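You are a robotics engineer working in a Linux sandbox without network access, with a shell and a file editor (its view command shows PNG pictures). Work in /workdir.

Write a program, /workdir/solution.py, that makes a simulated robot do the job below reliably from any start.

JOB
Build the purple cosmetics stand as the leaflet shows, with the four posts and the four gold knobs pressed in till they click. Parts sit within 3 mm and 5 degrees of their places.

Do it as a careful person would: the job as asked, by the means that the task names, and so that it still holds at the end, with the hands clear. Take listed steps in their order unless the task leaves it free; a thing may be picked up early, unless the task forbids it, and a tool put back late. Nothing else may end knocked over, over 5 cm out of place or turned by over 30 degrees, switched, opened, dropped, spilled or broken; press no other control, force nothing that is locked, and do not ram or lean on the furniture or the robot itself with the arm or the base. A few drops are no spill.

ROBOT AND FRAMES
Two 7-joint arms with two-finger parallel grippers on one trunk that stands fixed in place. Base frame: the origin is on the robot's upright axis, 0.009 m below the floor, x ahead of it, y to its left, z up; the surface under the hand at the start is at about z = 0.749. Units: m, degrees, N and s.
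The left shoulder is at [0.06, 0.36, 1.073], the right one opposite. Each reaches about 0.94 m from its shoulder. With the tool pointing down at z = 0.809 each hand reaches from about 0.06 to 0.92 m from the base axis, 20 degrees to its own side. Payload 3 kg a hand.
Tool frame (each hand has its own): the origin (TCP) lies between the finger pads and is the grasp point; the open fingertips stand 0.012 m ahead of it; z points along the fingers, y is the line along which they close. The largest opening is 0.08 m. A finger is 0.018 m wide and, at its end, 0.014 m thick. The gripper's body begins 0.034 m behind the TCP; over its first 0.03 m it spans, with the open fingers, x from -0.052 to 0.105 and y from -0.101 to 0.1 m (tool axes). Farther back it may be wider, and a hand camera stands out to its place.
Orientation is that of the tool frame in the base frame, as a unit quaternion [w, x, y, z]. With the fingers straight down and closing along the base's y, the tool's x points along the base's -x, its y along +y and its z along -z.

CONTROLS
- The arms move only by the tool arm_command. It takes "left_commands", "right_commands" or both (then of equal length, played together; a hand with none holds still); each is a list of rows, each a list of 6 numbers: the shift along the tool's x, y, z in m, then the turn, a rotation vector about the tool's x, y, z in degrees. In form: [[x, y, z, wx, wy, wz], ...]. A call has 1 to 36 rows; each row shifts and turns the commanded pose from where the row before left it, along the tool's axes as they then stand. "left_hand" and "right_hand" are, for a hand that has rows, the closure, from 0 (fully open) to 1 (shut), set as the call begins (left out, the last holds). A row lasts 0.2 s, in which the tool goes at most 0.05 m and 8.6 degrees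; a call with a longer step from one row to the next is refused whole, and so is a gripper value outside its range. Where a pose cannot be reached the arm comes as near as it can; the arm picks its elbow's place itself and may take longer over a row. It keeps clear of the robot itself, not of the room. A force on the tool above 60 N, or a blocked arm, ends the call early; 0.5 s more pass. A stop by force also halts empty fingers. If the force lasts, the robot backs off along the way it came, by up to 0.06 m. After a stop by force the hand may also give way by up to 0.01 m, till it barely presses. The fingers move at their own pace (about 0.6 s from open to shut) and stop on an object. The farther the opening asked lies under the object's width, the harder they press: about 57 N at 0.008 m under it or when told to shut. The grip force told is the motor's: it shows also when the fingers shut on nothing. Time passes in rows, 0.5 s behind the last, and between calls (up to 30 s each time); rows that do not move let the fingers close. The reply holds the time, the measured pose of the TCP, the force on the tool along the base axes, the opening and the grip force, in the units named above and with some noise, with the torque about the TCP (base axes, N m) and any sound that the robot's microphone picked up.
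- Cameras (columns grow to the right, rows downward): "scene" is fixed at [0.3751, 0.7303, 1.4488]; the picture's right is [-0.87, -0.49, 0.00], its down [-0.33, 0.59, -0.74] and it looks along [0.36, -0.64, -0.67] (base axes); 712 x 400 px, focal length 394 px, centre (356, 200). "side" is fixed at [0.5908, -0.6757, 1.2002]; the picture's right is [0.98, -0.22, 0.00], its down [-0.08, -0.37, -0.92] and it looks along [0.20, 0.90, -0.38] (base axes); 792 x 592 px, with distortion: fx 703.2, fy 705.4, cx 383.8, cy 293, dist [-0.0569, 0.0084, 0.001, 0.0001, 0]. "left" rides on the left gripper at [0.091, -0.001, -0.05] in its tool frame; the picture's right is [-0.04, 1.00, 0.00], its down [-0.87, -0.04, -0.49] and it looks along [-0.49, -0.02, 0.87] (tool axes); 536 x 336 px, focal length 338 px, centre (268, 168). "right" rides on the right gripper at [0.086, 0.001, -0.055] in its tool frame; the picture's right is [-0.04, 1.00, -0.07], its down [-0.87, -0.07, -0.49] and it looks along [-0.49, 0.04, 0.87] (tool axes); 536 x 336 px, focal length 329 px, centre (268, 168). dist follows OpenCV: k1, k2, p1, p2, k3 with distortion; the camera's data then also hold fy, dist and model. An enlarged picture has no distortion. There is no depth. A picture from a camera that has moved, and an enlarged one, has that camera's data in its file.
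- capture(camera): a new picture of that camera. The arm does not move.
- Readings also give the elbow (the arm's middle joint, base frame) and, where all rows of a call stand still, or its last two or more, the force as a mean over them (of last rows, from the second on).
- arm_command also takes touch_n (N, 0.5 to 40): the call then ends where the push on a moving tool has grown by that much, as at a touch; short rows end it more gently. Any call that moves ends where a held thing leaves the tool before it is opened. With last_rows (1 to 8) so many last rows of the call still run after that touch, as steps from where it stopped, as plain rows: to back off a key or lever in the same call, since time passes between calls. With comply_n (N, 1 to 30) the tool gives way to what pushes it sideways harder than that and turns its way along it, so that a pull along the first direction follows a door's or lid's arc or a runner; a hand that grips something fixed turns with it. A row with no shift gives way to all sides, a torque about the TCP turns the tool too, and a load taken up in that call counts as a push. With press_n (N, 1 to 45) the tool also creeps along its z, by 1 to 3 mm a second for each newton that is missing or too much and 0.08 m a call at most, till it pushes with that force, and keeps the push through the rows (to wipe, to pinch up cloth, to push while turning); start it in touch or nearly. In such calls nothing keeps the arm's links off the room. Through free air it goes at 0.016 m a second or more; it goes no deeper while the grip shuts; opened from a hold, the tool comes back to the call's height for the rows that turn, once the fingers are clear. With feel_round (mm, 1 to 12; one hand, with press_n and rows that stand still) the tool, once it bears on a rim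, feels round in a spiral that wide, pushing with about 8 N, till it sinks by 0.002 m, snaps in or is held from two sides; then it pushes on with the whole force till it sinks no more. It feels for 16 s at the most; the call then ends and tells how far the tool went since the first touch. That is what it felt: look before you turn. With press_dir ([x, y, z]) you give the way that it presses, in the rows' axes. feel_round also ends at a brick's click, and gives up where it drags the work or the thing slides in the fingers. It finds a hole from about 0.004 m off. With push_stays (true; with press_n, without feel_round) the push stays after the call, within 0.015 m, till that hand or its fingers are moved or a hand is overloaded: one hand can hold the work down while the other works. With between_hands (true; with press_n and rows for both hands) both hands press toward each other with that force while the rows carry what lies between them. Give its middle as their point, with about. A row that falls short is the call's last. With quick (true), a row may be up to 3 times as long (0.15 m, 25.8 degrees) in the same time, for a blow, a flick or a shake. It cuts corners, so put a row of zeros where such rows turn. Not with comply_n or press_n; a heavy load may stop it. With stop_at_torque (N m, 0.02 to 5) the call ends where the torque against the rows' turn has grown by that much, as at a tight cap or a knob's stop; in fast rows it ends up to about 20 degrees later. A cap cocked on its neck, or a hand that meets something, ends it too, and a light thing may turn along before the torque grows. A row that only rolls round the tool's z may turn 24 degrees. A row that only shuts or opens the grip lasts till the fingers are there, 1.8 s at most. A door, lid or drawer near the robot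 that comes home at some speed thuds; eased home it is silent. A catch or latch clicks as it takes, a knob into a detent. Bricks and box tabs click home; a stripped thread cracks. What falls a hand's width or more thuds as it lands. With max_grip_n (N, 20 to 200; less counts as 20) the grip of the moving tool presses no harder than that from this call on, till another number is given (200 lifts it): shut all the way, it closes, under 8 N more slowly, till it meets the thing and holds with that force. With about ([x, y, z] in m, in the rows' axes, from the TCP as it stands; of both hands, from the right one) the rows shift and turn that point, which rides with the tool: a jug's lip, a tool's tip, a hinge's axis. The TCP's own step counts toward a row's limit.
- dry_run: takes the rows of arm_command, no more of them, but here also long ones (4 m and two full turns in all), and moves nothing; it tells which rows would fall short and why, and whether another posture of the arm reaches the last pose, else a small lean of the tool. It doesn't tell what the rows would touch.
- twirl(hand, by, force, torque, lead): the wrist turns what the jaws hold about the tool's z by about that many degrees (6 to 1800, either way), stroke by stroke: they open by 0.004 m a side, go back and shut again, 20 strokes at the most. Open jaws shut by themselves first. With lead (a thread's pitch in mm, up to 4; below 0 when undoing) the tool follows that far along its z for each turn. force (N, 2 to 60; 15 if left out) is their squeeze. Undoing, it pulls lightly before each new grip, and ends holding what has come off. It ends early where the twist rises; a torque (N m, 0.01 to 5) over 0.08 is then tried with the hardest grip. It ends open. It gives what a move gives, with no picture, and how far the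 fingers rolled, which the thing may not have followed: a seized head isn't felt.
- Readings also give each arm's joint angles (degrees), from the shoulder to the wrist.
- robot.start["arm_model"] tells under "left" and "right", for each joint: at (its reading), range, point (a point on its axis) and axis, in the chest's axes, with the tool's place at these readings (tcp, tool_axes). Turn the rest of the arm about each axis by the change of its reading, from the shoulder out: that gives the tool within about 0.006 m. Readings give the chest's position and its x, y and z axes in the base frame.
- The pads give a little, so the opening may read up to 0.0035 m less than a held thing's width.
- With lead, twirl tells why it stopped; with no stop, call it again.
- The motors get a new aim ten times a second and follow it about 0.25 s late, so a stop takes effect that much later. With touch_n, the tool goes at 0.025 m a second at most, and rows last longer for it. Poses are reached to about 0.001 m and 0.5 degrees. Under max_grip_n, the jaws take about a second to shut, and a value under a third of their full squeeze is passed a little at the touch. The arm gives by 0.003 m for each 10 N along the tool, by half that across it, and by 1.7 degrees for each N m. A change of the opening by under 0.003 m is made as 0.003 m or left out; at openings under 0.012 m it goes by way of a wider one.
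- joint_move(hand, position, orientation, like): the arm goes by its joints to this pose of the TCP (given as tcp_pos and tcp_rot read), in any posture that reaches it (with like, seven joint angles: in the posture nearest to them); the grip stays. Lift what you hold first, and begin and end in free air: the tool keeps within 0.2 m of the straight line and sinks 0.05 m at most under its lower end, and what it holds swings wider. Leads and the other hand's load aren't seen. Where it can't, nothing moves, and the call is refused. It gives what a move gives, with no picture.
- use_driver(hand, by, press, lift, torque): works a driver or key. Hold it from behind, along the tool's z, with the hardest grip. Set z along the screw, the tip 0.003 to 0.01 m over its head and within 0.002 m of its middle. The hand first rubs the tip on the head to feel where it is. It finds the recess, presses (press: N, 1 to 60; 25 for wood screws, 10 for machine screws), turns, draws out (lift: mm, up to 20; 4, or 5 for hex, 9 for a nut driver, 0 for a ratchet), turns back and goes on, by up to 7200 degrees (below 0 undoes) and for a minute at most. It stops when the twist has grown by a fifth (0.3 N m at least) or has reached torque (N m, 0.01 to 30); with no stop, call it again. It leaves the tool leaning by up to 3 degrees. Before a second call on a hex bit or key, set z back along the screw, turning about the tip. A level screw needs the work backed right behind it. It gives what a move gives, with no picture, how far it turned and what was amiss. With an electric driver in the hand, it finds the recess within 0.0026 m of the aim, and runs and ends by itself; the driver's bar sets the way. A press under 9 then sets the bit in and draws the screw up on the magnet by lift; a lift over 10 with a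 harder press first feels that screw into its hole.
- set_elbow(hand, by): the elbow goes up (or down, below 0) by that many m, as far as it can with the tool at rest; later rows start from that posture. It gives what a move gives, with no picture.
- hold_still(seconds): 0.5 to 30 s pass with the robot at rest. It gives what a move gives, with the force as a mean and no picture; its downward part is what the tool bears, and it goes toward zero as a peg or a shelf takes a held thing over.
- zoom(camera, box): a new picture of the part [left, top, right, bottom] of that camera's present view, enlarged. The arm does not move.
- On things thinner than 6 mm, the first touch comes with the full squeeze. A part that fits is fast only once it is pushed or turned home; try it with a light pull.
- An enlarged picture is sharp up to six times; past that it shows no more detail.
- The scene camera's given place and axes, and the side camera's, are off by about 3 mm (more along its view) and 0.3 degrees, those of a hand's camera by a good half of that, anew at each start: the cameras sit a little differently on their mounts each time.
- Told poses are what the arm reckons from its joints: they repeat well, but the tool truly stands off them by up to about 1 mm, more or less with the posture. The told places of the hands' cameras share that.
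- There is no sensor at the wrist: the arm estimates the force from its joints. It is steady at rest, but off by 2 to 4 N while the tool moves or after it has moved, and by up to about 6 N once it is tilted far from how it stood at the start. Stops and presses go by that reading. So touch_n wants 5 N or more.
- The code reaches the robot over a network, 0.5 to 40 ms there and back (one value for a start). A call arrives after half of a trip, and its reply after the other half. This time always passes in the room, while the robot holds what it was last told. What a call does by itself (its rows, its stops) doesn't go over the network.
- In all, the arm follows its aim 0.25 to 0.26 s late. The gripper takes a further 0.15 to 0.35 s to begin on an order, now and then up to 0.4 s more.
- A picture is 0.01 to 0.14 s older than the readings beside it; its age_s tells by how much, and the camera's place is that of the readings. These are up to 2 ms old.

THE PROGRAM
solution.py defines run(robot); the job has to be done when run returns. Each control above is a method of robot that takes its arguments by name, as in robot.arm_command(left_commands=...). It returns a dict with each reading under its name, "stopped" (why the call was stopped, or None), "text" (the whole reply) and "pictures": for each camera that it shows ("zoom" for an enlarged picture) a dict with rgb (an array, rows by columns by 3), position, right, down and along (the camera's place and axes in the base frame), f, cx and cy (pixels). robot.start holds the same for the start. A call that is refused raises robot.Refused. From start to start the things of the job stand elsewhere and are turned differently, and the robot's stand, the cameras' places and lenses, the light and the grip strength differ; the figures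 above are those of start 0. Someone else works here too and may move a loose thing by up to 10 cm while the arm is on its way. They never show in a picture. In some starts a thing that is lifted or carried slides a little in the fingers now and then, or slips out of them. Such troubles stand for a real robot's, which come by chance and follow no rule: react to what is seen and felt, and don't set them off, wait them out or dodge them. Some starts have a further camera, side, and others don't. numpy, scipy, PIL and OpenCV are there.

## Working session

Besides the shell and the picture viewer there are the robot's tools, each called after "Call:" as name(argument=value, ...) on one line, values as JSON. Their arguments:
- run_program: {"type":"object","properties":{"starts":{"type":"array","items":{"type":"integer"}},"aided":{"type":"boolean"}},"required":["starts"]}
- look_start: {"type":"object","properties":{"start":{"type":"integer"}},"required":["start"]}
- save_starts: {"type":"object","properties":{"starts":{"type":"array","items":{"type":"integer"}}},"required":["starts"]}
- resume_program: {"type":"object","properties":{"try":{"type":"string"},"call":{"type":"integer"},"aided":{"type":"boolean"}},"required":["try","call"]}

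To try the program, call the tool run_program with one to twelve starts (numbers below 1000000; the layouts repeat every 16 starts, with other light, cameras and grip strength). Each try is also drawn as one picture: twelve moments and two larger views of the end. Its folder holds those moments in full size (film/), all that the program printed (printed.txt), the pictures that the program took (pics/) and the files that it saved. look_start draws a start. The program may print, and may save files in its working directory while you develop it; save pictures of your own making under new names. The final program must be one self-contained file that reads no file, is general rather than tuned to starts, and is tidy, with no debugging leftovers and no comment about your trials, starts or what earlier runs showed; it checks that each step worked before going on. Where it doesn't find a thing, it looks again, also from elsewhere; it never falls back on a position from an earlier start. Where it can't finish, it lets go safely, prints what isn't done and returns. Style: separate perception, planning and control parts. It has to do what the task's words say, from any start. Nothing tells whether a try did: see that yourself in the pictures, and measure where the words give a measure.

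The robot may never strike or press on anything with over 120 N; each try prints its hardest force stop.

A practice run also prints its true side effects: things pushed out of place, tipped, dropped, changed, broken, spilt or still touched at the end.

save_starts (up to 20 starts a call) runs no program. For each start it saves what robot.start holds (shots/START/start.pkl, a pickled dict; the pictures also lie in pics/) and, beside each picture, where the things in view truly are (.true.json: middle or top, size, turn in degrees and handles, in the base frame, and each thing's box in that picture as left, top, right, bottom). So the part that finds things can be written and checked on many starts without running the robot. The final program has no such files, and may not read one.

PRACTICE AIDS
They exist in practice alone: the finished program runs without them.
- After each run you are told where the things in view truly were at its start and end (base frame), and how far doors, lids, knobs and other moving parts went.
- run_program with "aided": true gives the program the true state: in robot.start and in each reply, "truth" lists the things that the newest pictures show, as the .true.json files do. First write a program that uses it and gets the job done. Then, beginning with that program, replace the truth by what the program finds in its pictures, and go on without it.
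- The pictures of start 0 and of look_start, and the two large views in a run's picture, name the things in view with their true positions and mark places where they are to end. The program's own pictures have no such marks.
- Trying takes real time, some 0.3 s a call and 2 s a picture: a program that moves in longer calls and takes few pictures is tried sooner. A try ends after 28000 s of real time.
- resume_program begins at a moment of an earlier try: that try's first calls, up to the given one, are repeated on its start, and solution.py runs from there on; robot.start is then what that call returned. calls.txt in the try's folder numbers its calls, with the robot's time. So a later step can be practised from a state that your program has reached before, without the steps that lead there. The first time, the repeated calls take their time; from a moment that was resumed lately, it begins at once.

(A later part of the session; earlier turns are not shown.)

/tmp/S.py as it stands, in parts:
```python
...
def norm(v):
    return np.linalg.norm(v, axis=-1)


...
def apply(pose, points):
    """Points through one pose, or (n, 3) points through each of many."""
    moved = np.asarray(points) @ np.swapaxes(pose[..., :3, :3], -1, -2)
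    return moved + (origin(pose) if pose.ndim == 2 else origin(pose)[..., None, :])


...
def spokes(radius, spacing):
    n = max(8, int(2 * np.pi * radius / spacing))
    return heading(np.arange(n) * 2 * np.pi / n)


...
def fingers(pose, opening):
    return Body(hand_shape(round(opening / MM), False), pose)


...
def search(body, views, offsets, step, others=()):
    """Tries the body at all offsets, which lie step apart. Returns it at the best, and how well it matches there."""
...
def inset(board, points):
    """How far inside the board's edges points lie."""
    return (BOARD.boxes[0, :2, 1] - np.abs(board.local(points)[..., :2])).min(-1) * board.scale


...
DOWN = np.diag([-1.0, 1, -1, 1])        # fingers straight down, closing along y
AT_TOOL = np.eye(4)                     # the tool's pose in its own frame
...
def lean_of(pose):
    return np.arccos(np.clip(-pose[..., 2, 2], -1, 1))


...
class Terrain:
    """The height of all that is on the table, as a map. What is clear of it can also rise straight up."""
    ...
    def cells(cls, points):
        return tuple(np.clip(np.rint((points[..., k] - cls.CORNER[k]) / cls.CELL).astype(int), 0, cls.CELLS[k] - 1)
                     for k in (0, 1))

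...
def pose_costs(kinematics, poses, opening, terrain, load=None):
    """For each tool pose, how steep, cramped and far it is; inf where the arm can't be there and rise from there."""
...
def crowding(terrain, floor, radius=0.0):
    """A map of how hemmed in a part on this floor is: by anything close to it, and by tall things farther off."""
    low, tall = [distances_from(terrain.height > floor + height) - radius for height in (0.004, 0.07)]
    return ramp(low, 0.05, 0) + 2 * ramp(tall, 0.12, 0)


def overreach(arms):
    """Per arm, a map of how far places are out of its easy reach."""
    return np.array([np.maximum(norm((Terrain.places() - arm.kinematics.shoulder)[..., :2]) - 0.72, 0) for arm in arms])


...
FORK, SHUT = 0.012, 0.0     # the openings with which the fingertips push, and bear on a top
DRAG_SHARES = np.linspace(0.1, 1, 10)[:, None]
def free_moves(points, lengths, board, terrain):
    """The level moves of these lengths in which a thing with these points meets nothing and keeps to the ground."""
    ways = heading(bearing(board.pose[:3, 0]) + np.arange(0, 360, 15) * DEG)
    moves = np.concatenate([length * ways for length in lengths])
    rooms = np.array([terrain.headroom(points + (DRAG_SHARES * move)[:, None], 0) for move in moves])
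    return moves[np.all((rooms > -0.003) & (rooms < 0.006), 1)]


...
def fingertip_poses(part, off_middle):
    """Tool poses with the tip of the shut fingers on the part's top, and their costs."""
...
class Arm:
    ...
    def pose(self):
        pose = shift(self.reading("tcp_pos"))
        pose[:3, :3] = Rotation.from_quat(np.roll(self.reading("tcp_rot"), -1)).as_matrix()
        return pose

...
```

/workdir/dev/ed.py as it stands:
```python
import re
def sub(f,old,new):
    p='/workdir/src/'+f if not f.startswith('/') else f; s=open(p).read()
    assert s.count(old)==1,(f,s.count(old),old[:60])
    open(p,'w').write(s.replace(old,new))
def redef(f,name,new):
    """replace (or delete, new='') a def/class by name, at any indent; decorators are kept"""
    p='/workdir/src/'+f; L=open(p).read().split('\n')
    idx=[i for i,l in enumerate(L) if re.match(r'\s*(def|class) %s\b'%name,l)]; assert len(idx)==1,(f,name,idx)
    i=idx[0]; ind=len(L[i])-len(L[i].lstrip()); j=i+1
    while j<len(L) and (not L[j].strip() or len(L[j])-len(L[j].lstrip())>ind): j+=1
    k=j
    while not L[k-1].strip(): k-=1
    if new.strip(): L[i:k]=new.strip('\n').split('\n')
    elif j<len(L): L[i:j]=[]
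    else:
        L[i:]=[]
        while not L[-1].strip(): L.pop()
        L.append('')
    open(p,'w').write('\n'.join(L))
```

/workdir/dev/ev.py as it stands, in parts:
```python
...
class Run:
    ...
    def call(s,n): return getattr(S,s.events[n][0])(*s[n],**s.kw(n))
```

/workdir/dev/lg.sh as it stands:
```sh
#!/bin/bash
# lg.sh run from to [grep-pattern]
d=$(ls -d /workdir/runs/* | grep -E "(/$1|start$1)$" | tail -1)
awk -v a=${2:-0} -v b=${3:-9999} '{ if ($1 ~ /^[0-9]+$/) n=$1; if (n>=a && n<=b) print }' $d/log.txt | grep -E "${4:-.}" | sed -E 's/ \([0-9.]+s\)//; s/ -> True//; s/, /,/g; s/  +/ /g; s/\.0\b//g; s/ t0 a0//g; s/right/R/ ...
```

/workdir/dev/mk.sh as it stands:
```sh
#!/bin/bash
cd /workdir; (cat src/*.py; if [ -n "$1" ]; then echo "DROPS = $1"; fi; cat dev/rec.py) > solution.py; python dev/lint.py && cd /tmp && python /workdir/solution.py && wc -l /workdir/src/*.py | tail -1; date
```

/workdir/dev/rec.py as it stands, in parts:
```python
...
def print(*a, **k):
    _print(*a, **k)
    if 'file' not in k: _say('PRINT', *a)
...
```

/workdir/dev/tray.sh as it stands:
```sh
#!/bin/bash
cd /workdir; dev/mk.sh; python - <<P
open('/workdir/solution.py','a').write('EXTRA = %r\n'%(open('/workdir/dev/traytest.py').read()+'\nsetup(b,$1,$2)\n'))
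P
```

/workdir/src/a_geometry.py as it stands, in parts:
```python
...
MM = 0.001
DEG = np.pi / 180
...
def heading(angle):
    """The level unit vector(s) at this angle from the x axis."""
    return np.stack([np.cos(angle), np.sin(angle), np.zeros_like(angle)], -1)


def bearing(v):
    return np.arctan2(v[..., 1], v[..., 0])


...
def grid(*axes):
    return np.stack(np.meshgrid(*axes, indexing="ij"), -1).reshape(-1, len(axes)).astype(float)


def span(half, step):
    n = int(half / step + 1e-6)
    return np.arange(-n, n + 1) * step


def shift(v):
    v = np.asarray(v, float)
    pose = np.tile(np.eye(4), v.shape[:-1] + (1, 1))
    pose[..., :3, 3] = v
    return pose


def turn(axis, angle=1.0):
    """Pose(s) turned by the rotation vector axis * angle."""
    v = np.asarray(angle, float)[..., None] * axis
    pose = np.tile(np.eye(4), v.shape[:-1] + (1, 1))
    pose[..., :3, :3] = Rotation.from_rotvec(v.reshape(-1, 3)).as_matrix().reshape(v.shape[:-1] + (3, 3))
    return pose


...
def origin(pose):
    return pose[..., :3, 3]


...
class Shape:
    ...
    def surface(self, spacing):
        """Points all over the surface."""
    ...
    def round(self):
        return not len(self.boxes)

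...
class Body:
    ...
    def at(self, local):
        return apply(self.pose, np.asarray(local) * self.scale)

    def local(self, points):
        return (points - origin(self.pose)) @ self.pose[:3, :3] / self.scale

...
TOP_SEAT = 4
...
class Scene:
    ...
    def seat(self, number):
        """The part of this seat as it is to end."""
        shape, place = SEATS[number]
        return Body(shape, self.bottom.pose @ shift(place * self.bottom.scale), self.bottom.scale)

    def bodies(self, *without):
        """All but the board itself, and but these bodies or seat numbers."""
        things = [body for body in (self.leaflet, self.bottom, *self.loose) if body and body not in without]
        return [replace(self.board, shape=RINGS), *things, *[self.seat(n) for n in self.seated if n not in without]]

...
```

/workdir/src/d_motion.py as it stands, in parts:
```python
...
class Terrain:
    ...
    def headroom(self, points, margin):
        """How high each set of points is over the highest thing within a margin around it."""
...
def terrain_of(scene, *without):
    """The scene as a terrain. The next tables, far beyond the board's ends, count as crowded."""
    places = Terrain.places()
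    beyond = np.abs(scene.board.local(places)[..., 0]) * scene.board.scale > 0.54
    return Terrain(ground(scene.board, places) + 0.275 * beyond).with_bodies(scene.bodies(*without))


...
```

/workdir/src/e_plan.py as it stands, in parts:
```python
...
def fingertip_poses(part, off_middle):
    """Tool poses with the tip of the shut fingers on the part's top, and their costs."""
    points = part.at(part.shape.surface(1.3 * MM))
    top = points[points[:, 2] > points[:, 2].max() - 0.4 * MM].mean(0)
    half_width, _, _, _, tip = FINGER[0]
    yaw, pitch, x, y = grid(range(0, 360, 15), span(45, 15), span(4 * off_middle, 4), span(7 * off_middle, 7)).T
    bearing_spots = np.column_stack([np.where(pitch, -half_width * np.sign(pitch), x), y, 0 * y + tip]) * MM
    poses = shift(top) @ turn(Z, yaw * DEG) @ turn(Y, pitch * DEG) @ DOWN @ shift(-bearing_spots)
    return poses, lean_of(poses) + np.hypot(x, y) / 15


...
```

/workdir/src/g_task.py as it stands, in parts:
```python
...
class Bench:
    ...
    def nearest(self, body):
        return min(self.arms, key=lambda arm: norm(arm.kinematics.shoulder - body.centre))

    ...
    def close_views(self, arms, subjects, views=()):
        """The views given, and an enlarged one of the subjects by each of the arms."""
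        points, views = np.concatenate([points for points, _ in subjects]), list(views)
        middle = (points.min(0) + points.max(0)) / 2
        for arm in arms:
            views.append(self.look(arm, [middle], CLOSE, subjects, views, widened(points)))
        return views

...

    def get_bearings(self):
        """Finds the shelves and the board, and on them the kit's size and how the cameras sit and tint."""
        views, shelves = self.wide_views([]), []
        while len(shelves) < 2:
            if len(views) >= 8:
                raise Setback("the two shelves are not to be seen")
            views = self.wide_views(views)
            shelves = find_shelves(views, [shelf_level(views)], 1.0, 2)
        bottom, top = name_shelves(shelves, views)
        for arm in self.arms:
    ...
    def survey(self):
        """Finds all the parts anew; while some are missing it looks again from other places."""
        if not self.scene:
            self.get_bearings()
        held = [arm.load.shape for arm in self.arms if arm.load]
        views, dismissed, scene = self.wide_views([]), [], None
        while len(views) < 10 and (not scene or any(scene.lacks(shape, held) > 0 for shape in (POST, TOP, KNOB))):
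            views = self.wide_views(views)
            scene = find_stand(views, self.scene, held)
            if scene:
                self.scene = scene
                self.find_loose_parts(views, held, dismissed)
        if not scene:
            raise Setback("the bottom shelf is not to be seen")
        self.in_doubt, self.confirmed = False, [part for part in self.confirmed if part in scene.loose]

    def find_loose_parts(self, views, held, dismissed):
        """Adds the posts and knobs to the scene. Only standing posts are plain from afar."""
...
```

View /tmp/m.png

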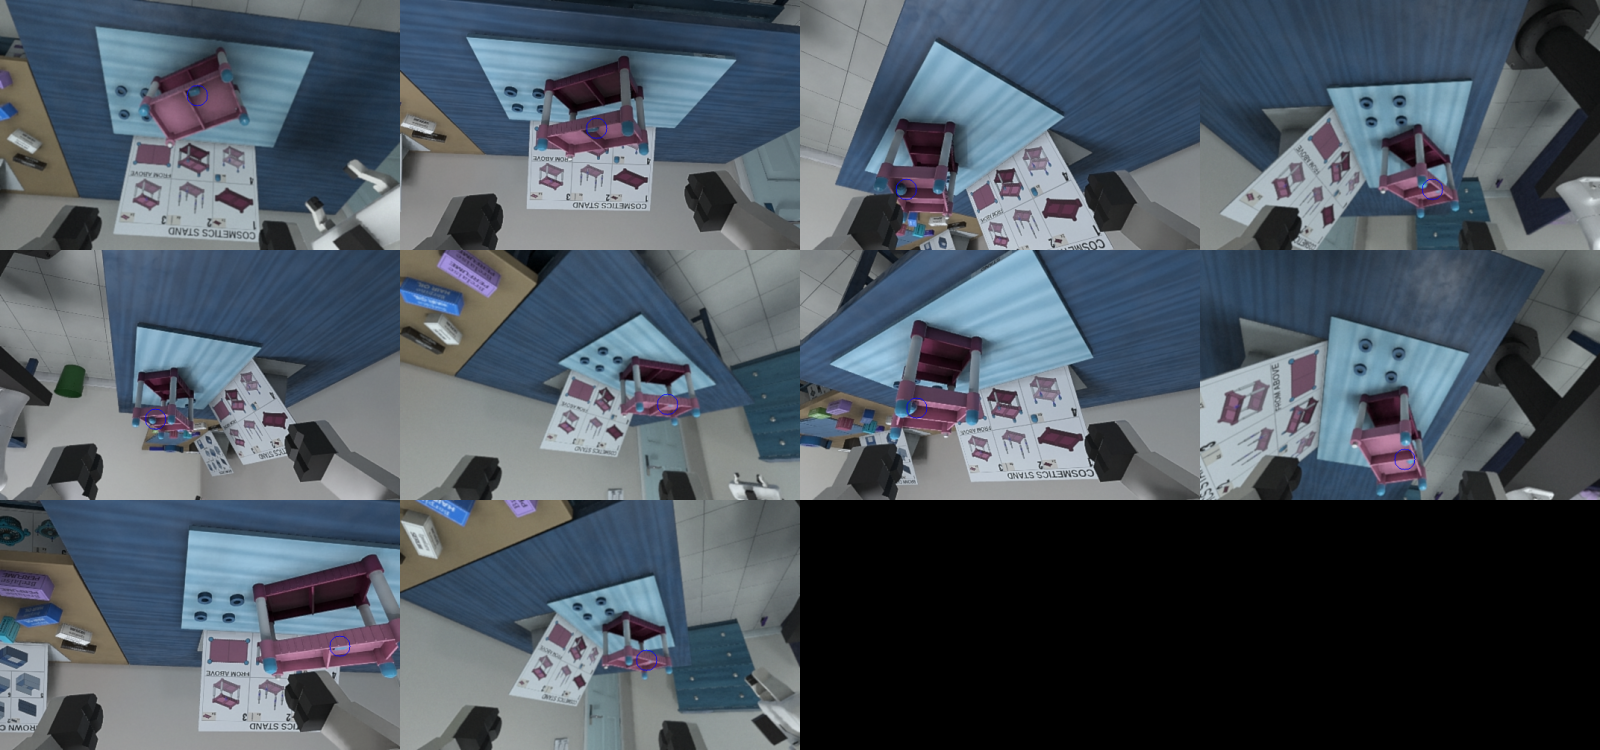

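```bash
cd /workdir; W=200 dev/lg.sh 053_start8005 385 404 | cut -c1-170; cd dev; cat > t2.py <<'E'
from ev import *
r=Run('053_start8005')
for n in (89,99):
    arms,scene,part=r[n]
    print('local',(scene.seat(TOP_SEAT).local(part.centre)*1000/part.scale).round(1), part.scale)
    terrain, skin = terrain_of(scene, part), part.at(part.shape.surface(5 * MM))
    hardship = crowding(terrain, skin[:, 2].min()) + 900 * overreach(arms).min(0) ** 3
    points=skin
    core = points - 0.2 * (points - points.mean(0)) * (1, 1, 0)
    fm=free_moves(core, (0.02, 0.04, 0.07), scene.board, terrain)
    print(terrain.headroom(core,0),(fm[:,:2]*1000).round().tolist())
    ways = heading(bearing(scene.board.pose[:3, 0]) + np.arange(0, 360, 15) * DEG)
    for w in ways[6:13]: print((bearing(w)/DEG).round(), (terrain.headroom(core + (DRAG_SHARES * 0.02*w)[:, None], 0)*1000).round(1))
E
python t2.py; grep -n "^class Terrain" -A62 ../src/d_motion.py; grep -n "KNOB_PROFILE =" -A3 ../src/a_geometry.py; grep -n "^TRAY" -A3 ../src/a_geometry.py;  grep -n "^SOCKET_PROFILE\|^CORNERS" ../src/a_geometry.py
```

```text
 385 722.5 #85 fit_closely knob@[702.5,-186.3,899.4] t0 a-43.7 board@[770.4,-97.5,752.3] t0 a-95.7 -> Fit(q0.71 n[181,176] knob@[701.9,-186.9,900.5] t88.5 a34.1)
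 385 722.5 -> knob@[701.9,-186.9,900.5] t88.5 a34.1
 385 722.5 #86 plan_transfer knob@[701.9,-186.9,900.5] t88.5 a34.1 -> None
 385 722.5 #88 plan_transfer knob@[701.9,-186.9,900.5] t88.5 a34.1 -> None
 385 722.5 #87 plan_relay knob@[701.9,-186.9,900.5] t88.5 a34.1 -> None
 385 722.5 #89 plan_drag knob@[701.9,-186.9,900.5] t88.5 a34.1 -> Drag(R op0 P[704.1,-184.1,925.6] l15 y45 by [15,13,0])
 385 722.5 drag Drag(R op0 P[704.1,-184.1,925.6] l15 y45 by [15,13,0])
 387 735 travel R P[693.1,-195.1,983.6] l15 y45
 389 741 travel L P[726.7,-46.7,1073.7] l31.6 y-96.6
 391 746.2 travel R P[725,-240.4,1112.4] l3.2 y122.7
 392 746.2 #90 track knob@[701.9,-186.9,900.5] t88.5 a34.1 -> Fit(q0.78 n[241,182] knob@[702.1,-187.6,900.5] t88.5 a34.2)
 394 754.9 . joint_move L [0.4827,0.5609,1.1199] F [-0.2,-1.1,3.4] w 0.0799 0 [-24.2,-15.7,-1.2,128.5,-0.2,67.2,-25.5] 
 394 754.9 travel L P[479.9,560.1,1123.1] l0 y-0
 395 759.9 travel R P[704.3,-184.8,925.6] l15 y45.1
 398 766.3 lower R P[704.3,-184.8,925.6] l15 y45.1 -> 0.0005
 401 769.5 . arm_command R [0.7046,-0.1846,0.9264] F [0.5,1.1,1.8] w 0 27.1 {'stopped': 'stopped in row 4 (R hand): the force on the tool changed by as muc'}
 401 769.5 lower R P[704.3,-184.8,915.6] l15 y45.1 -> 0.0108
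 404 774.3 survey 
local [-72.8  36.6  14. ] 1.0324958827944792
-0.0008706744669886302 [[20.0, -2.0], [20.0, 3.0], [18.0, 8.0], [15.0, 13.0], [12.0, 16.0], [7.0, 19.0], [2.0, 20.0], [40.0, -4.0], [39.0, 6.0], [36.0, 16.0], [31.0, 25.0], [23.0, 32.0], [14.0, 37.0], [4.0, 40.0], [70.0, -7.0], [69.0, 11.0], [64.0, 29.0], [54.0, 44.0], [41.0, 57.0]]
-6.0 [-0.9 -0.9 -0.9 -0.9 -0.9 -0.9 -0.9 -0.9 -0.9 -0.9]
9.0 [-0.9 -0.9 -0.9 -0.9 -0.9 -0.9 -0.9 -0.9 -0.9 -0.9]
24.0 [-0.9 -0.9 -0.9 -0.9 -0.9 -0.9 -0.9 -0.9 -0.9 -0.9]
39.0 [-0.9 -0.9 -0.9 -0.9 -0.9 -0.9 -0.9 -0.9 -0.9 -0.9]
54.0 [-0.9 -0.9 -0.9 -0.9 -0.9 -0.9 -0.9 -0.9 -0.9 -0.9]
69.0 [-0.9 -0.9 -0.9 -0.9 -0.9 -0.9 -0.9 -0.9 -0.9 -0.9]
84.0 [-0.9 -0.9 -0.9 -0.9 -0.9 -0.9 -0.9 -0.9 -0.9 -0.9]
local [-73.9  36.7  14.2] 1.032495882325637
-0.0004400317939847742 [[20.0, -2.0], [20.0, 3.0], [18.0, 8.0], [15.0, 13.0], [12.0, 16.0], [7.0, 19.0], [2.0, 20.0], [40.0, -4.0], [39.0, 6.0], [36.0, 16.0], [31.0, 25.0], [23.0, 32.0], [14.0, 37.0], [4.0, 40.0], [70.0, -7.0], [69.0, 11.0], [64.0, 29.0], [54.0, 44.0], [41.0, 57.0]]
-6.0 [-0.4 -0.4 -0.4 -0.4 -0.4 -0.4 -0.4 -0.4 -0.4 -0.4]
9.0 [-0.4 -0.4 -0.4 -0.4 -0.4 -0.4 -0.4 -0.4 -0.4 -0.4]
24.0 [-0.4 -0.4 -0.4 -0.4 -0.4 -0.4 -0.4 -0.4 -0.4 -0.4]
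39.0 [-0.4 -0.4 -0.4 -0.4 -0.4 -0.4 -0.4 -0.4 -0.4 -0.4]
54.0 [-0.4 -0.4 -0.4 -0.4 -0.4 -0.4 -0.4 -0.4 -0.4 -0.4]
69.0 [-0.4 -0.4 -0.4 -0.4 -0.4 -0.4 -0.4 -0.4 -0.4 -0.4]
84.0 [-0.4 -0.4 -0.4 -0.4 -0.4 -0.4 -0.4 -0.4 -0.4 -0.4]
115:class Terrain:
116-    """The height of all that is on the table, as a map. What is clear of it can also rise straight up."""
117-    CELL, CORNER, CELLS = 2 * MM, np.array([0.1, -1.0]), (600, 1000)
118-
119-    def __init__(self, height):
120-        self.height = np.broadcast_to(height, self.CELLS).astype(np.float32)
121-        self.widened = {}
122-
123-    @classmethod
124-    def places(cls):
125-        return (grid(*map(range, cls.CELLS), [0]) * cls.CELL + (*cls.CORNER, 0)).reshape(*cls.CELLS, 3)
126-
127-    @classmethod
128-    def cells(cls, points):
129-        return tuple(np.clip(np.rint((points[..., k] - cls.CORNER[k]) / cls.CELL).astype(int), 0, cls.CELLS[k] - 1)
130-                     for k in (0, 1))
131-
132-    def with_bodies(self, bodies):
133-        terrain = Terrain(self.height)
134-        for body in bodies:
135-            points = body.at(body.shape.surface(1.3 * MM))
136-            np.maximum.at(terrain.height, self.cells(points), points[:, 2].astype(np.float32))
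137-        return terrain
138-
139-    def headroom(self, points, margin):
140-        """How high each set of points is over the highest thing within a margin around it."""
141-        if margin not in self.widened:
142-            steps = span(margin + self.CELL / 2, self.CELL)
143-            disc = np.hypot(*np.meshgrid(steps, steps)) <= margin + self.CELL / 2
144-            self.widened[margin] = cv2.dilate(self.height, disc.astype(np.uint8))
145-        return (points[..., 2] - self.widened[margin][self.cells(points)]).min(-1)
146-
147-
148-def terrain_of(scene, *without):
149-    """The scene as a terrain. The next tables, far beyond the board's ends, count as crowded."""
150-    places = Terrain.places()
151-    beyond = np.abs(scene.board.local(places)[..., 0]) * scene.board.scale > 0.54
152-    return Terrain(ground(scene.board, places) + 0.275 * beyond).with_bodies(scene.bodies(*without))
153-
154-
155-def limb_underside(kinematics, poses):
156-    """Per pose, points on the underside of the forearm."""
157-    around, down = grid(range(0, 360, 30), [0, 30, 55, 80]).T * DEG
158-    underside = LIMB_RADIUS * (heading(around) * np.cos(down)[:, None] - np.sin(down)[:, None] * Z)
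159-    return (kinematics.limb(poses)[:, :, None] + underside).reshape(len(poses), -1, 3)
160-
161-
162-def limb_room(kinematics, poses, terrain):
163-    """How high the forearm is over the terrain for each pose."""
164-    return terrain.headroom(limb_underside(kinematics, poses), 14 * MM)
165-
166-
167-def lift_needed(kinematics, poses, opening, load, terrain, margin=TRAVEL_MARGIN):
168-    """How far over each pose the tool has to be to travel, with this margin to the sides."""
169-    rooms = [limb_room(kinematics, poses, terrain), terrain.headroom(apply(poses, hand(AT_TOOL, opening).skin), margin)]
170-    if load:
171-        rooms.append(terrain.headroom(apply(poses, load.skin), margin) - SLIDE_MARGIN[load.shape])
172-    return np.maximum(0, TRAVEL_MARGIN - np.min(rooms, 0))
173-
174-
175-def rising_strain(kinematics, poses, opening, load, terrain):
176-    """How awkward it is to rise from each pose till the tool is free to travel."""
177-    lifts = lift_needed(kinematics, poses, opening, load, terrain)[:, None] + 0.01
273:KNOB_PROFILE = [(11, 0), (11, 16), (8.5, 21), (3, 24)]
274-SOCKET_PROFILE = [(12, 0), (12, 32)]
275-TRAY = [(-84, 84, 54, 58, 0, 27), (-84, 84, -58, -54, 0, 27), (92, 96, -46, 46, 0, 27),
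276-        (-96, -92, -46, 46, 0, 27), (-2, 2, -56, 56, 0, 27), (-92, 92, -54, 54, 0, 4)]
275:TRAY = [(-84, 84, 54, 58, 0, 27), (-84, 84, -58, -54, 0, 27), (92, 96, -46, 46, 0, 27),
276-        (-96, -92, -46, 46, 0, 27), (-2, 2, -56, 56, 0, 27), (-92, 92, -54, 54, 0, 4)]
277-
278-POST = Shape("post", "white", turned=[(0, 0, POST_PROFILE)])
271:CORNERS = [(93.7, 55.8), (-93.7, 55.8), (-93.7, -55.8), (93.7, -55.8)]
274:SOCKET_PROFILE = [(12, 0), (12, 32)]
```

```bash
cd /workdir/dev; cat > rubs.py <<'E'
import re,glob,sys,numpy as np
for d in sorted(glob.glob('/workdir/runs/%s*'%sys.argv[1])):
    print(d[-13:]); st=None; pend=None
    for l in open(d+'/log.txt'):
        m=re.search(r'find_stand.*bottom shelf@\[([^\]]*)\] t\S+ a(\S+)',l)
        if m: st=(np.array(eval(m[1]))[:2],float(m[2]))
        def loc(p):
            a=np.radians(st[1]); return ((p-st[0])@np.array([[np.cos(a),-np.sin(a)],[np.sin(a),np.cos(a)]]))
        m=re.search(r'plan_(drag|transfer) knob@\[([^\]]*)\] t(\S+) a(\S+)',l)
        if m and pend:
            p=np.array(eval(m[2]))[:2]; print(pend[0],'=> moved',(loc(p)-pend[1]).round(),'t%.0f'%float(m[3]),'stand %.0f'%np.linalg.norm(st[0]-pend[2])); pend=None
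        m=re.search(r'#(\d+) plan_drag knob@\[([^\]]*)\] t(\S+) a(\S+) -> Drag\(\w+ op(\d+) P\[[^\]]*\] l(\S+) y(\S+) by \[([^\]]*)\]',l)
        if m:
            p=np.array(eval(m[2]))[:2]; mv=np.array(eval(m[8]))[:2]
            pend=('#%s at %s t%.0f ax%.0f op%s l%s y%.0f by %s'%(m[1],loc(p).round(),float(m[3]),(float(m[4])-st[1]+180)%360-180,m[5],m[6],(float(m[7])-st[1]+180)%360-180,loc(mv+st[0]).round()),loc(p),st[0])
        if 'TEST DROP' in l: print('drop')
E
python rubs.py 053
```

```text
053_start8005
drop
#89 at [-78.  39.] t88 ax-49 op0 l15.0 y-38 by [ 15. -13.] => moved [-1.  0.] t90 stand 0
053_start8007
drop
drop
#97 at [-13. -42.] t0 ax-140 op0 l0.0 y-90 by [-29.  27.] => moved [-1. -0.] t0 stand 3
#107 at [-14. -42.] t0 ax118 op0 l15.0 y-120 by [-21.  34.] => moved [-9. 18.] t90 stand 1
#117 at [-24. -24.] t90 ax130 op0 l0.0 y-165 by [-15.  14.] => moved [-3.  5.] t90 stand 6
#127 at [-27. -19.] t90 ax132 op35 l0.0 y-28 by [-15.  13.] => moved [-16.   8.] t90 stand 0
drop
#156 at [20. 33.] t90 ax171 op0 l15.0 y-58 by [  6. -19.] => moved [-6. -9.] t116 stand 0
#166 at [14. 24.] t116 ax174 op0 l0.0 y-88 by [ 15. -13.] => moved [6. 3.] t90 stand 0
#176 at [20. 28.] t90 ax173 op0 l0.0 y-13 by [ 11. -17.] => moved [ -2. -25.] t90 stand 1
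drop
#205 at [-72. -13.] t90 ax-36 op35 l7.5 y-178 by [17. 11.] => moved [17. 11.] t90 stand 0
053_start8012
drop
drop
drop
#151 at [20. 39.] t90 ax-20 op0 l0.0 y1 by [  8. -18.] => moved [-1. -5.] t90 stand 10
#161 at [19. 34.] t90 ax-20 op0 l15.0 y16 by [ 13. -15.] => moved [ 3. -7.] t90 stand 8
#171 at [22. 27.] t90 ax-19 op0 l0.0 y3 by [  9. -18.] => moved [-1. -5.] t90 stand 10
drop
#202 at [-23.  42.] t90 ax-179 op0 l15.0 y3 by [ -3. -40.] => moved [  0. -14.] t90 stand 0
#213 at [-23.  28.] t90 ax179 op0 l0.0 y3 by [ -6. -19.] => moved [-1. -8.] t90 stand 4
053_start8014
drop
#97 at [ 21. -26.] t90 ax157 op0 l0.0 y171 by [20. 35.] => moved [11. 18.] t90 stand 0
drop
#147 at [ 15. -43.] t116 ax173 op0 l0.0 y126 by [11. 39.] => moved [5. 4.] t90 stand 1
#159 at [ 21. -39.] t90 ax-177 op0 l15.0 y126 by [ 5. 19.] => moved [4. 9.] t90 stand 0
#169 at [ 24. -30.] t90 ax-179 op0 l0.0 y111 by [ 5. 19.] => moved [ 2. 10.] t90 stand 1
drop
#198 at [ 65. -41.] t90 ax104 op0 l15.0 y126 by [-14.  14.] => moved [-3. -1.] t90 stand 0
#209 at [ 62. -42.] t90 ax96 op0 l15.0 y96 by [-14.  14.] => moved [-10.  -1.] t90 stand 0
#220 at [ 52. -42.] t90 ax89 op0 l15.0 y66 by [-4. 20.] => moved [-2. -1.] t90 stand 0
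drop
#382 at [-20. -43.] t90 ax170 op0 l15.0 y-84 by [ 1. 40.] => moved [1. 5.] t90 stand 0
```

```bash
cd /workdir/dev; python - <<'E'
from ed import sub
sub('e_plan.py',"""    poses = shift(top) @ turn(Z, yaw * DEG) @ turn(Y, pitch * DEG) @ DOWN @ shift(-bearing_spots)
""","""    attitudes = turn(Z, yaw * DEG) @ turn(Y, pitch * DEG) @ DOWN @ turn(X, np.sign(y) * 8 * DEG)
    poses = shift(top) @ attitudes @ shift(-bearing_spots)
""")
sub('g_task.py',"""                self.find_loose_parts(views, held, dismissed)
        if not scene:
""","""                if TOP_SEAT in scene.seated and len(views) > 4:
                    self.find_loose_parts(self.views_into(scene.seat(TOP_SEAT)), held, dismissed)
                self.find_loose_parts(views, held, dismissed)
        if not scene:
""")
sub('g_task.py',"""    def get_bearings(self):
""","""    def views_into(self, shelf):
        \"\"\"Close views of a shelf's floor, which its walls hide from afar.\"\"\"
        floor = shelf.at(grid(span(0.08, 0.016), span(0.042, 0.014), [0.008]))
        return self.close_views([*self.arms, self.nearest(shelf)], [(floor, self.scene.bodies())])

    def get_bearings(self):
""")
E
cd ..; dev/mk.sh; cd dev; cat > t2.py <<'E'
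from ev import *
r=Run('053_start8005')
for n in (89,99):
    d=r.call(n); print(d and (d.cost,origin(d.start),lean_of(d.start)/DEG,d.move))
r=Run('052_start8012')
d=r.call(204); print(d and (d.cost,origin(d.start),lean_of(d.start)/DEG,d.move))
E
python t2.py; grep -n "def blocks" -A16 ../src/a_geometry.py
```

```text
  2430 total
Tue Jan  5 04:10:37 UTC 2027
(np.float64(3.3206203837825647), array([ 0.7041, -0.1841,  0.9256]), np.float64(15.000000000000018), array([0.0155, 0.0127, 0.    ]))
None
None
178:    def blocks(self, eye, points, slack=0.08 * MM):
179-        """Whether the solid, shrunk by slack, lies between the eye and each point."""
180-        ray = points - eye
181-        ray = np.where(np.abs(ray) < 1e-9, 1e-9, ray)[:, None]
182-        ends = [(self.boxes[..., k] + s - eye) / ray for k, s in enumerate((slack, -slack))]
183-        in_box = np.maximum(np.minimum(*ends).max(-1), 0) < np.minimum(np.maximum(*ends).min(-1), 1)
184-        x, y, r0, z0, r1, z1 = self.cones.T
185-        dx, dy, dz = np.moveaxis(ray, -1, 0)
186-        ends = (z0 + slack - eye[2]) / dz, (z1 - slack - eye[2]) / dz
187-        first, last = np.maximum(np.minimum(*ends), 0), np.minimum(np.maximum(*ends), 1)
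188-        slope = (r1 - r0) / (z1 - z0)
189-        ex, ey, er = eye[0] - x, eye[1] - y, r0 - slack + slope * (eye[2] - z0)
190-        a, b = dx ** 2 + dy ** 2 - (slope * dz) ** 2, ex * dx + ey * dy - er * slope * dz
191-        nearest = np.clip(-b / np.where(np.abs(a) < 1e-12, 1e-12, a), first, last)
192-        depth = np.min([a * t * t + 2 * b * t for t in (first, nearest, last)], 0) + ex ** 2 + ey ** 2 - er ** 2
193-        return in_box.any(1) | ((first < last) & (depth < 0)).any(1)
194-
--
240:    def blocks(self, eye, points, slack=0.08 * MM):
241-        return self.shape.blocks(self.local(eye), self.local(points), slack)
242-
243-    def distance(self, points):
244-        return self.shape.distance(self.local(points)) * self.scale
245-
246-    @property
247-    def centre(self):
248-        return self.at(self.shape.middle)
249-
250-    @property
251-    def axis(self):
252-        return self.pose[:3, 2]
253-
254-    @property
255-    def tilt(self):
256-        return np.arccos(np.clip(self.axis[2], -1, 1))
```

```bash
cd /workdir/dev; cat > t2.py <<'E'
from ev import *
for run,n in (('053_start8005',99),('052_start8012',204)):
    arms,scene,part=Run(run)[n]
    terrain, skin = terrain_of(scene, part), part.at(part.shape.surface(5 * MM))
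    hardship = crowding(terrain, skin[:, 2].min()) + 900 * overreach(arms).min(0) ** 3
    points=skin
    core = points - 0.2 * (points - points.mean(0)) * (1, 1, 0)
    finger_places = points.mean(0) + 0.02 * spokes(0.02, 0.005)
    fm=free_moves(core, (0.02, 0.04, 0.07), scene.board, terrain)
    h=lambda move: hardship[Terrain.cells(finger_places + move)].mean()
    print([((m[:2]*1000).round().tolist(),round(h(0*Z)-h(m)-2*norm(m),3)) for m in fm])
    poses,costs=fingertip_poses(part,True)
    for a in arms: c=pose_costs(a.kinematics,poses,SHUT,terrain); print(np.isfinite(c).sum(), c.min())
    print('tips',np.sort(terrain.headroom(apply(poses,fingers(AT_TOOL,0).skin),2*MM))[-20:].round(4), 'top', skin[:,2].max(), scene.seat(TOP_SEAT).at(np.array([0,0,.027])))
    print(inset(scene.board, scene.bottom.skin).min())
E
python t2.py | sed 's/np.float64//g'
```

```text
[([20.0, -2.0], (0.106)), ([20.0, 3.0], (0.166)), ([18.0, 8.0], (0.211)), ([15.0, 13.0], (0.23)), ([12.0, 16.0], (0.21)), ([7.0, 19.0], (0.162)), ([2.0, 20.0], (0.099)), ([40.0, -4.0], (0.1)), ([39.0, 6.0], (0.298)), ([36.0, 16.0], (0.366)), ([31.0, 25.0], (0.355)), ([23.0, 32.0], (0.3)), ([14.0, 37.0], (0.192)), ([4.0, 40.0], (0.057)), ([70.0, -7.0], (-0.086)), ([69.0, 11.0], (0.114)), ([64.0, 29.0], (0.205)), ([54.0, 44.0], (0.163)), ([41.0, 57.0], (0.001))]
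0 inf
0 inf
tips [-0.0004 -0.0004 -0.0004 -0.0004 -0.0001 -0.0001  0.0004  0.0004  0.0004  0.0004  0.0004  0.0004  0.0004  0.0004  0.0013  0.0013  0.0013  0.0013  0.0013  0.0013] top 0.9117180354985163 [ 0.75   -0.1145  0.9134]
0.08048683627249154
[([2.0, 20.0], (0.097)), ([-3.0, 20.0], (0.13)), ([-8.0, 18.0], (0.161)), ([-12.0, 16.0], (0.152)), ([-16.0, 12.0], (0.126)), ([-19.0, 7.0], (0.087)), ([5.0, 40.0], (0.124)), ([-6.0, 40.0], (0.257)), ([-16.0, 37.0], (0.329)), ([-25.0, 31.0], (0.348)), ([-32.0, 24.0], (0.289)), ([-37.0, 15.0], (0.117)), ([-10.0, 69.0], (0.038)), ([-28.0, 64.0], (0.217)), ([-43.0, 55.0], (0.286)), ([-56.0, 42.0], (0.216)), ([-65.0, 26.0], (0.01))]
344 0.2735873117624588
415 0.2577240120207459
tips [0.0163 0.0163 0.0171 0.0171 0.0171 0.0171 0.0171 0.0171 0.0171 0.0171 0.0171 0.0171 0.0171 0.0171 0.0171 0.0171 0.0171 0.0171 0.0171 0.0171] top 0.9153231387585434 [ 0.6257 -0.0115  0.9162]
-0.04182584399049533
```

```bash
cd /workdir/dev; python - <<'E'
from ed import sub
sub('e_plan.py',"grid(range(0, 360, 15), span(45, 15), span(4","grid(range(0, 360, 15), span(45, 7.5), span(4")
E
cd ..; dev/mk.sh; cd dev; sed -i 's/^    print(\[((m.*//; s/,(.052_start8012.,204))/,)/' t2.py; python t2.py; sed -i 's/np.sign(y) \* 8 \* DEG/np.sign(y) * 0 * DEG/' ../src/e_plan.py; ./mk.sh; python t2.py;  sed -i 's/np.sign(y) \* 0 \* DEG/np.sign(y) * 8 * DEG/' ../src/e_plan.py
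```

```text
  2430 total
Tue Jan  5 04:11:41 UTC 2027
0 inf
9 1.6034338802425943
tips [0.0014 0.0014 0.0014 0.0014 0.0014 0.0014 0.0014 0.0014 0.0024 0.0024 0.0024 0.0024 0.0024 0.0024 0.0076 0.0076 0.0076 0.0076 0.0076 0.0076] top 0.9117180354985163 [ 0.75   -0.1145  0.9134]
0.08048683627249154
  2430 total
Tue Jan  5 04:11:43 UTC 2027
0 inf
9 1.5583564148310005
tips [-0.0015 -0.0015 -0.0015 -0.0015 -0.0015 -0.0015 -0.0015 -0.0015  0.0024  0.0024  0.0024  0.0024  0.0024  0.0024  0.0082  0.0082  0.0082  0.0082  0.0082  0.0082] top 0.9117180354985163 [ 0.75   -0.1145  0.9134]
0.08048683627249154
```

```bash
cd /workdir/dev; python - <<'E'
from ed import sub
sub('e_plan.py',"""    attitudes = turn(Z, yaw * DEG) @ turn(Y, pitch * DEG) @ DOWN @ turn(X, np.sign(y) * 8 * DEG)
    poses = shift(top) @ attitudes @ shift(-bearing_spots)
""","""    poses = shift(top) @ turn(Z, yaw * DEG) @ turn(Y, pitch * DEG) @ DOWN @ shift(-bearing_spots)
""")
E
./tray.sh 4 2
```

```text
  2429 total
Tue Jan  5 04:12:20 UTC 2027
```

Call:
run_program(starts=[8005,8014,8002])

```text
start 8005: the program ran to its end; ended at 1693 s after 739 calls; force stops 0; side effects: none; picture: runs/054_start8005/film.png
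truly, at the start (base frame, m): bottom shelf middle [0.748, -0.117, 0.776], turned 83.0 degrees; top shelf middle [0.789, 0.087, 0.776], turned -179.0 degrees; stand post middle [0.752, -0.263, 0.836], turned 80.0 degrees; stand post middle [0.809, -0.285, 0.836], turned -77.0 degrees; stand post middle [0.739, -0.357, 0.836], turned 9.0 degrees; stand post middle [0.824, -0.366, 0.836], turned -34.0 degrees; post knob middle [0.661, -0.268, 0.772], turned 49.0 degrees; post knob middle [0.784, -0.372, 0.772], turned 135.0 degrees; post knob middle [0.703, -0.291, 0.772], turned -45.0 degrees; post knob middle [0.595, -0.3, 0.772], turned -165.0 degrees; stand board middle [0.769, -0.099, 0.759], turned -96.0 degrees
truly, at the end (base frame, m): bottom shelf middle [0.747, -0.117, 0.776], turned 82.0 degrees; top shelf middle [0.747, -0.117, 0.902], turned -98.0 degrees; stand post middle [0.703, -0.013, 0.853], turned 131.0 degrees; stand post middle [0.792, -0.221, 0.853], turned -76.0 degrees; stand post middle [0.677, -0.206, 0.853], turned 27.0 degrees; stand post middle [0.817, -0.029, 0.853], turned -57.0 degrees; post knob middle [0.703, -0.013, 0.932], turned 19.0 degrees; post knob middle [0.697, -0.19, 0.901], turned 143.0 degrees; post knob middle [0.792, -0.221, 0.932], turned -52.0 degrees; post knob middle [0.677, -0.206, 0.932], turned -144.0 degrees
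TEST DROP [-76.  38.  45.] 363
Setback: the knob is not where it was.
Setback: no hand can take a knob as it lies.
Setback: no hand can take a knob as it lies.
Setback: no hand can take a knob as it lies.
Setback: no hand can take a knob as it lies.
Setback: no hand can take a knob as it lies.
Setback: no hand can take a knob as it lies.
Setback: no hand can take a knob as it lies.

start 8014: the program ran to its end; ended at 1827 s after 831 calls; force stops 0; side effects: none; picture: runs/054_start8014/film.png
truly, at the start (base frame, m): bottom shelf middle [0.685, -0.033, 0.776], turned -175.0 degrees; top shelf middle [0.654, 0.169, 0.776], turned -48.0 degrees; stand post middle [0.753, -0.262, 0.834], turned 21.0 degrees; stand post middle [0.827, -0.224, 0.834], turned 131.0 degrees; stand post middle [0.729, -0.329, 0.834], turned 76.0 degrees; stand post middle [0.795, -0.308, 0.834], turned 20.0 degrees; post knob middle [0.71, -0.399, 0.758], turned -174.0 degrees; post knob middle [0.664, -0.392, 0.758], turned 34.0 degrees; post knob middle [0.574, -0.316, 0.772], turned -111.0 degrees; post knob middle [0.607, -0.21, 0.772], turned 108.0 degrees; stand board middle [0.763, -0.081, 0.759], turned -96.0 degrees
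truly, at the end (base frame, m): bottom shelf middle [0.717, -0.091, 0.776], turned 114.0 degrees; top shelf middle [0.717, -0.091, 0.898], turned -66.0 degrees; stand post middle [0.704, -0.2, 0.85], turned 28.0 degrees; stand post middle [0.806, -0.154, 0.85], turned 140.0 degrees; stand post middle [0.628, -0.028, 0.85], turned 110.0 degrees; stand post middle [0.73, 0.017, 0.85], turned 43.0 degrees; post knob middle [0.806, -0.154, 0.926], turned 51.0 degrees; post knob middle [0.704, -0.2, 0.926], turned 66.0 degrees; post knob middle [0.628, -0.028, 0.926], turned -65.0 degrees; post knob middle [0.73, 0.017, 0.926], turned 43.0 degrees; perfume box middle [0.695, -0.664, 0.764], turned -101.0 degrees
Setback: the knob is not where it was.
TEST DROP [ 18. -38.  45.] 419
TEST DROP [-18. -38.  45.] 451
TEST DROP [-76. -38.  45.] 678
TEST DROP [ 76. -38.  45.] 754
The stand is built.

start 8002: the program ran to its end; ended at 2890 s after 1128 calls; force stops 0; side effects: none; picture: runs/054_start8002/film.png
truly, at the start (base frame, m): bottom shelf middle [0.76, -0.05, 0.765], turned -8.0 degrees; top shelf middle [0.757, 0.195, 0.765], turned 51.0 degrees; stand post middle [0.757, -0.203, 0.82], turned 166.0 degrees; stand post middle [0.809, -0.189, 0.82], turned -76.0 degrees; stand post middle [0.731, -0.276, 0.82], turned 26.0 degrees; stand post middle [0.82, -0.245, 0.82], turned 165.0 degrees; post knob middle [0.624, -0.165, 0.762], turned 52.0 degrees; post knob middle [0.621, -0.218, 0.762], turned 42.0 degrees; post knob middle [0.6, -0.019, 0.749], turned 93.0 degrees; post knob middle [0.63, -0.318, 0.749], turned -35.0 degrees; stand board middle [0.765, -0.053, 0.75], turned -93.0 degrees
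truly, at the end (base frame, m): bottom shelf middle [0.744, -0.046, 0.765], turned -5.0 degrees; top shelf middle [0.745, -0.046, 0.88], turned -5.0 degrees; stand post middle [0.652, -0.09, 0.835], turned 174.0 degrees; stand post middle [0.827, -0.107, 0.835], turned -113.0 degrees; stand post middle [0.661, 0.014, 0.835], turned 43.0 degrees; stand post middle [0.837, -0.002, 0.835], turned 132.0 degrees; post knob middle [0.827, -0.107, 0.907], turned -29.0 degrees; post knob middle [0.652, -0.09, 0.907], turned 29.0 degrees; post knob middle [0.837, -0.002, 0.907], turned 57.0 degrees; post knob middle [0.661, 0.014, 0.907], turned -40.0 degrees; perfume box middle [0.738, -0.686, 0.777], turned 172.0 degrees
TEST DROP [ 18. -38.  45.] 380
TEST DROP [18. 38. 45.] 565
Setback: a knob is not to be found.
TEST DROP [-76.  38.  45.] 702
TEST DROP [76. 38. 45.] 864
The stand is built.
```

```bash
cd /workdir/dev; python rubs.py 054; cd ..; W=200 dev/lg.sh 054_start8002 565 660 'find_stand|PRINT|plan_drag|likely|fit_clos|-> knob' | sed -E 's/board@[^>]*>//; s/seated.*//' | head -40; W=200 dev/lg.sh 054_start8005 363 660 'track knob' | head -3
```

```text
054_start8002
drop
#91 at [ 30. -29.] t116 ax16 op0 l0.0 y-97 by [ 3. 20.] => moved [-4. -1.] t90 stand 6
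#101 at [ 26. -30.] t90 ax14 op0 l0.0 y-83 by [ 4. 20.] => moved [-1.  8.] t90 stand 6
#112 at [ 25. -22.] t90 ax12 op0 l0.0 y-174 by [ 4. 20.] => moved [-1.  8.] t90 stand 7
drop
drop
#184 at [-71.  32.] t116 ax-87 op0 l7.5 y-69 by [40.  2.] => moved [ 8. -1.] t116 stand 0
#195 at [-64.  31.] t116 ax-97 op0 l7.5 y-69 by [39. -8.] => moved [10.  4.] t90 stand 1
#205 at [-54.  35.] t90 ax-106 op0 l7.5 y-100 by [18. -9.] => moved [12. -2.] t90 stand 0
#215 at [-42.  33.] t90 ax-107 op33 l0.0 y-75 by [  1. -20.] => moved [  0. -18.] t90 stand 0
drop
#241 at [70. 35.] t90 ax25 op0 l7.5 y-130 by [ -9. -18.] => moved [ -0. -12.] t90 stand 1
#252 at [70. 23.] t90 ax18 op0 l7.5 y-160 by [ -9. -18.] => moved [ 3. -2.] t116 stand 0
#263 at [73. 21.] t116 ax26 op0 l0.0 y-114 by [-14. -14.] => moved [-5. -4.] t90 stand 2
054_start8005
drop
#89 at [-77.  37.] t89 ax-44 op0 l7.5 y-38 by [ 15. -13.] => moved [-2.  1.] t89 stand 0
#100 at [-78.  38.] t89 ax-41 op0 l7.5 y-68 by [ 15. -13.] => moved [ 0. -0.] t89 stand 0
#111 at [-78.  38.] t89 ax-32 op0 l7.5 y-22 by [ 10. -17.] => moved [2. 1.] t90 stand 0
#121 at [-77.  38.] t90 ax-30 op0 l7.5 y-22 by [ 10. -17.] => moved [-2. -2.] t90 stand 0
#132 at [-78.  36.] t90 ax-32 op0 l7.5 y-22 by [ 10. -17.] => moved [2. 1.] t90 stand 0
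#143 at [-77.  38.] t90 ax-31 op0 l7.5 y-22 by [ 10. -17.] => moved [0. 2.] t90 stand 0
#154 at [-76.  40.] t90 ax-31 op0 l7.5 y-22 by [ 10. -17.] => moved [0. 1.] t172 stand 0
#165 at [-76.  40.] t172 ax-18 op0 l7.5 y-22 by [ 21. -34.] => moved [-1.  0.] t2 stand 0
#176 at [-77.  41.] t2 ax79 op0 l7.5 y-52 by [ 21. -34.] => moved [-1. -1.] t51 stand 1
054_start8014
drop
drop
#120 at [-18. -42.] t90 ax172 op0 l30.0 y36 by [-5. 20.] => moved [1. 8.] t89 stand 0
#137 at [-17. -34.] t89 ax173 op0 l7.5 y156 by [-10.  17.] => moved [2. 9.] t90 stand 0
#149 at [-15. -25.] t90 ax-180 op0 l7.5 y171 by [-10.  17.] => moved [-5.  8.] t116 stand 0
drop
drop
 565 1209.5 PRINT TEST DROP [18. 38. 45.] 565
 577 1239.5 #133 find_stand -> Scene(bottom shelf@[743.4,-48.8,765.9] t0 a174.4 
 577 1239.5 #136 likely_knobs -> [698,-85,883] [785,465,773] [1008,-371,761] [733,-122,742] [676,-17,890] [925,-193,759] [576,399,749]
 582 1255.9 #137 fit_closely knob@[697.5,-85,883.1] t0 a-105.4  Fit(q0.79 n[274,253] knob@[696.6,-83.2,880.4] t179.8 a94.4)
 586 1266.5 #138 fit_closely knob@[784.9,465,772.5] t0 a131.6  Fit(q0.23 n[249,181] knob@[795.4,465.3,762.3] t118.2 a-174.3)
 592 1282.8 #139 fit_closely knob@[1008.2,-371.2,760.9] t0 a-178.2  Fit(q0.28 n[217,261] knob@[1033.5,-383,753] t44.8 a-3.8)
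 597 1302.5 #140 find_stand -> Scene(bottom shelf@[743.2,-48.7,765.9] t0 a174.3 
 604 1319 #143 likely_knobs -> [697,-83,886] [647,287,753] [788,-134,870] [621,274,760]
 608 1330.3 #144 fit_closely knob@[647.1,287,752.9] t0 a15.7  Fit(q0.20 n[245,189] knob@[667.8,268.3,747.4] t113.1 a172)
 611 1339 #145 fit_closely knob@[787.7,-133.6,870.2] t0 a100.1  Fit(q0.50 n[144,277] knob@[814,-150.4,872.2] t46.4 a-3)
 615 1350.2 #146 fit_closely knob@[787.7,-133.6,870.2] t0 a100.1  Fit(q0.27 n[342,221,45,179] knob@[790.2,-124.2,865.6] t88.6 a98)
 615 1350.2 #147 likely_knobs -> [697,-85,882] [682,17,890] [942,171,758]
 619 1363 #148 fit_closely knob@[682.3,16.8,890.2] t0 a-16.6  Fit(q0.58 n[55,69] knob@[662.8,4.5,900.4] t51.7 a118.2)
 623 1379.6 #149 fit_closely knob@[682.3,16.8,890.2] t0 a-16.6  Fit(q0.52 n[100,94,154,102] knob@[661.4,8.4,901] t156.6 a-69.8)
 627 1390.2 #150 fit_closely knob@[942,171,757.9] t0 a132.4  Fit(q0.48 n[249,185] knob@[943.9,157.5,751.9] t51.6 a-3)
 630 1396.9 #151 fit_closely knob@[942,171,757.9] t0 a132.4  Fit(q0.33 n[262,196,216,197] knob@[941,181.4,759.2] t51.6 a-2.9)
 634 1406.8 #152 find_stand -> Scene(bottom shelf@[743.1,-48.8,765.9] t0 a174.3 
 639 1419.5 #155 likely_knobs -> [696,-83,887] [902,-121,766] [795,-138,893] [651,-13,893] [659,-277,758]
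 643 1428.1 #156 fit_closely knob@[902.3,-121.4,766.2] t0 a-68.1  Fit(q0.28 n[204,232] knob@[911.6,-120.6,781.3] t45.3 a-1.4)
 646 1433.8 #157 fit_closely knob@[795.5,-138.4,892.5] t0 a-49.1  Fit(q0.55 n[118,56] knob@[824.4,-111.9,908.7] t9.7 a-144.8)
 649 1440 #158 fit_closely knob@[795.5,-138.4,892.5] t0 a-49.1  Fit(q0.37 n[118,60,186,172] knob@[823.6,-112.9,909.4] t13.9 a-143.8)
 649 1440 #159 likely_knobs -> [696,-83,887]
 653 1455.6 #160 find_stand -> Scene(bottom shelf@[743.2,-49.1,765.9] t0 a174.3 
 659 1473.4 #163 likely_knobs -> [696,-85,886] [699,-187,743]
 389 736.5 #90 track knob@[701.2,-187.1,901.2] t88.6 a38.1 -> Fit(q0.78 n[210,208] knob@[701.7,-187.5,901.2] t88.6 a38.2)
 424 835.5 #101 track knob@[700.2,-188.6,901.5] t88.7 a41.4 -> Fit(q0.72 n[70] knob@[699.9,-189.1,901.5] t88.7 a41.4)
 456 924.4 #112 track knob@[700.6,-188.7,901.9] t88.7 a50 -> Fit(q0.66 n[68] knob@[700,-190.1,901.9] t88.7 a50.7)
```

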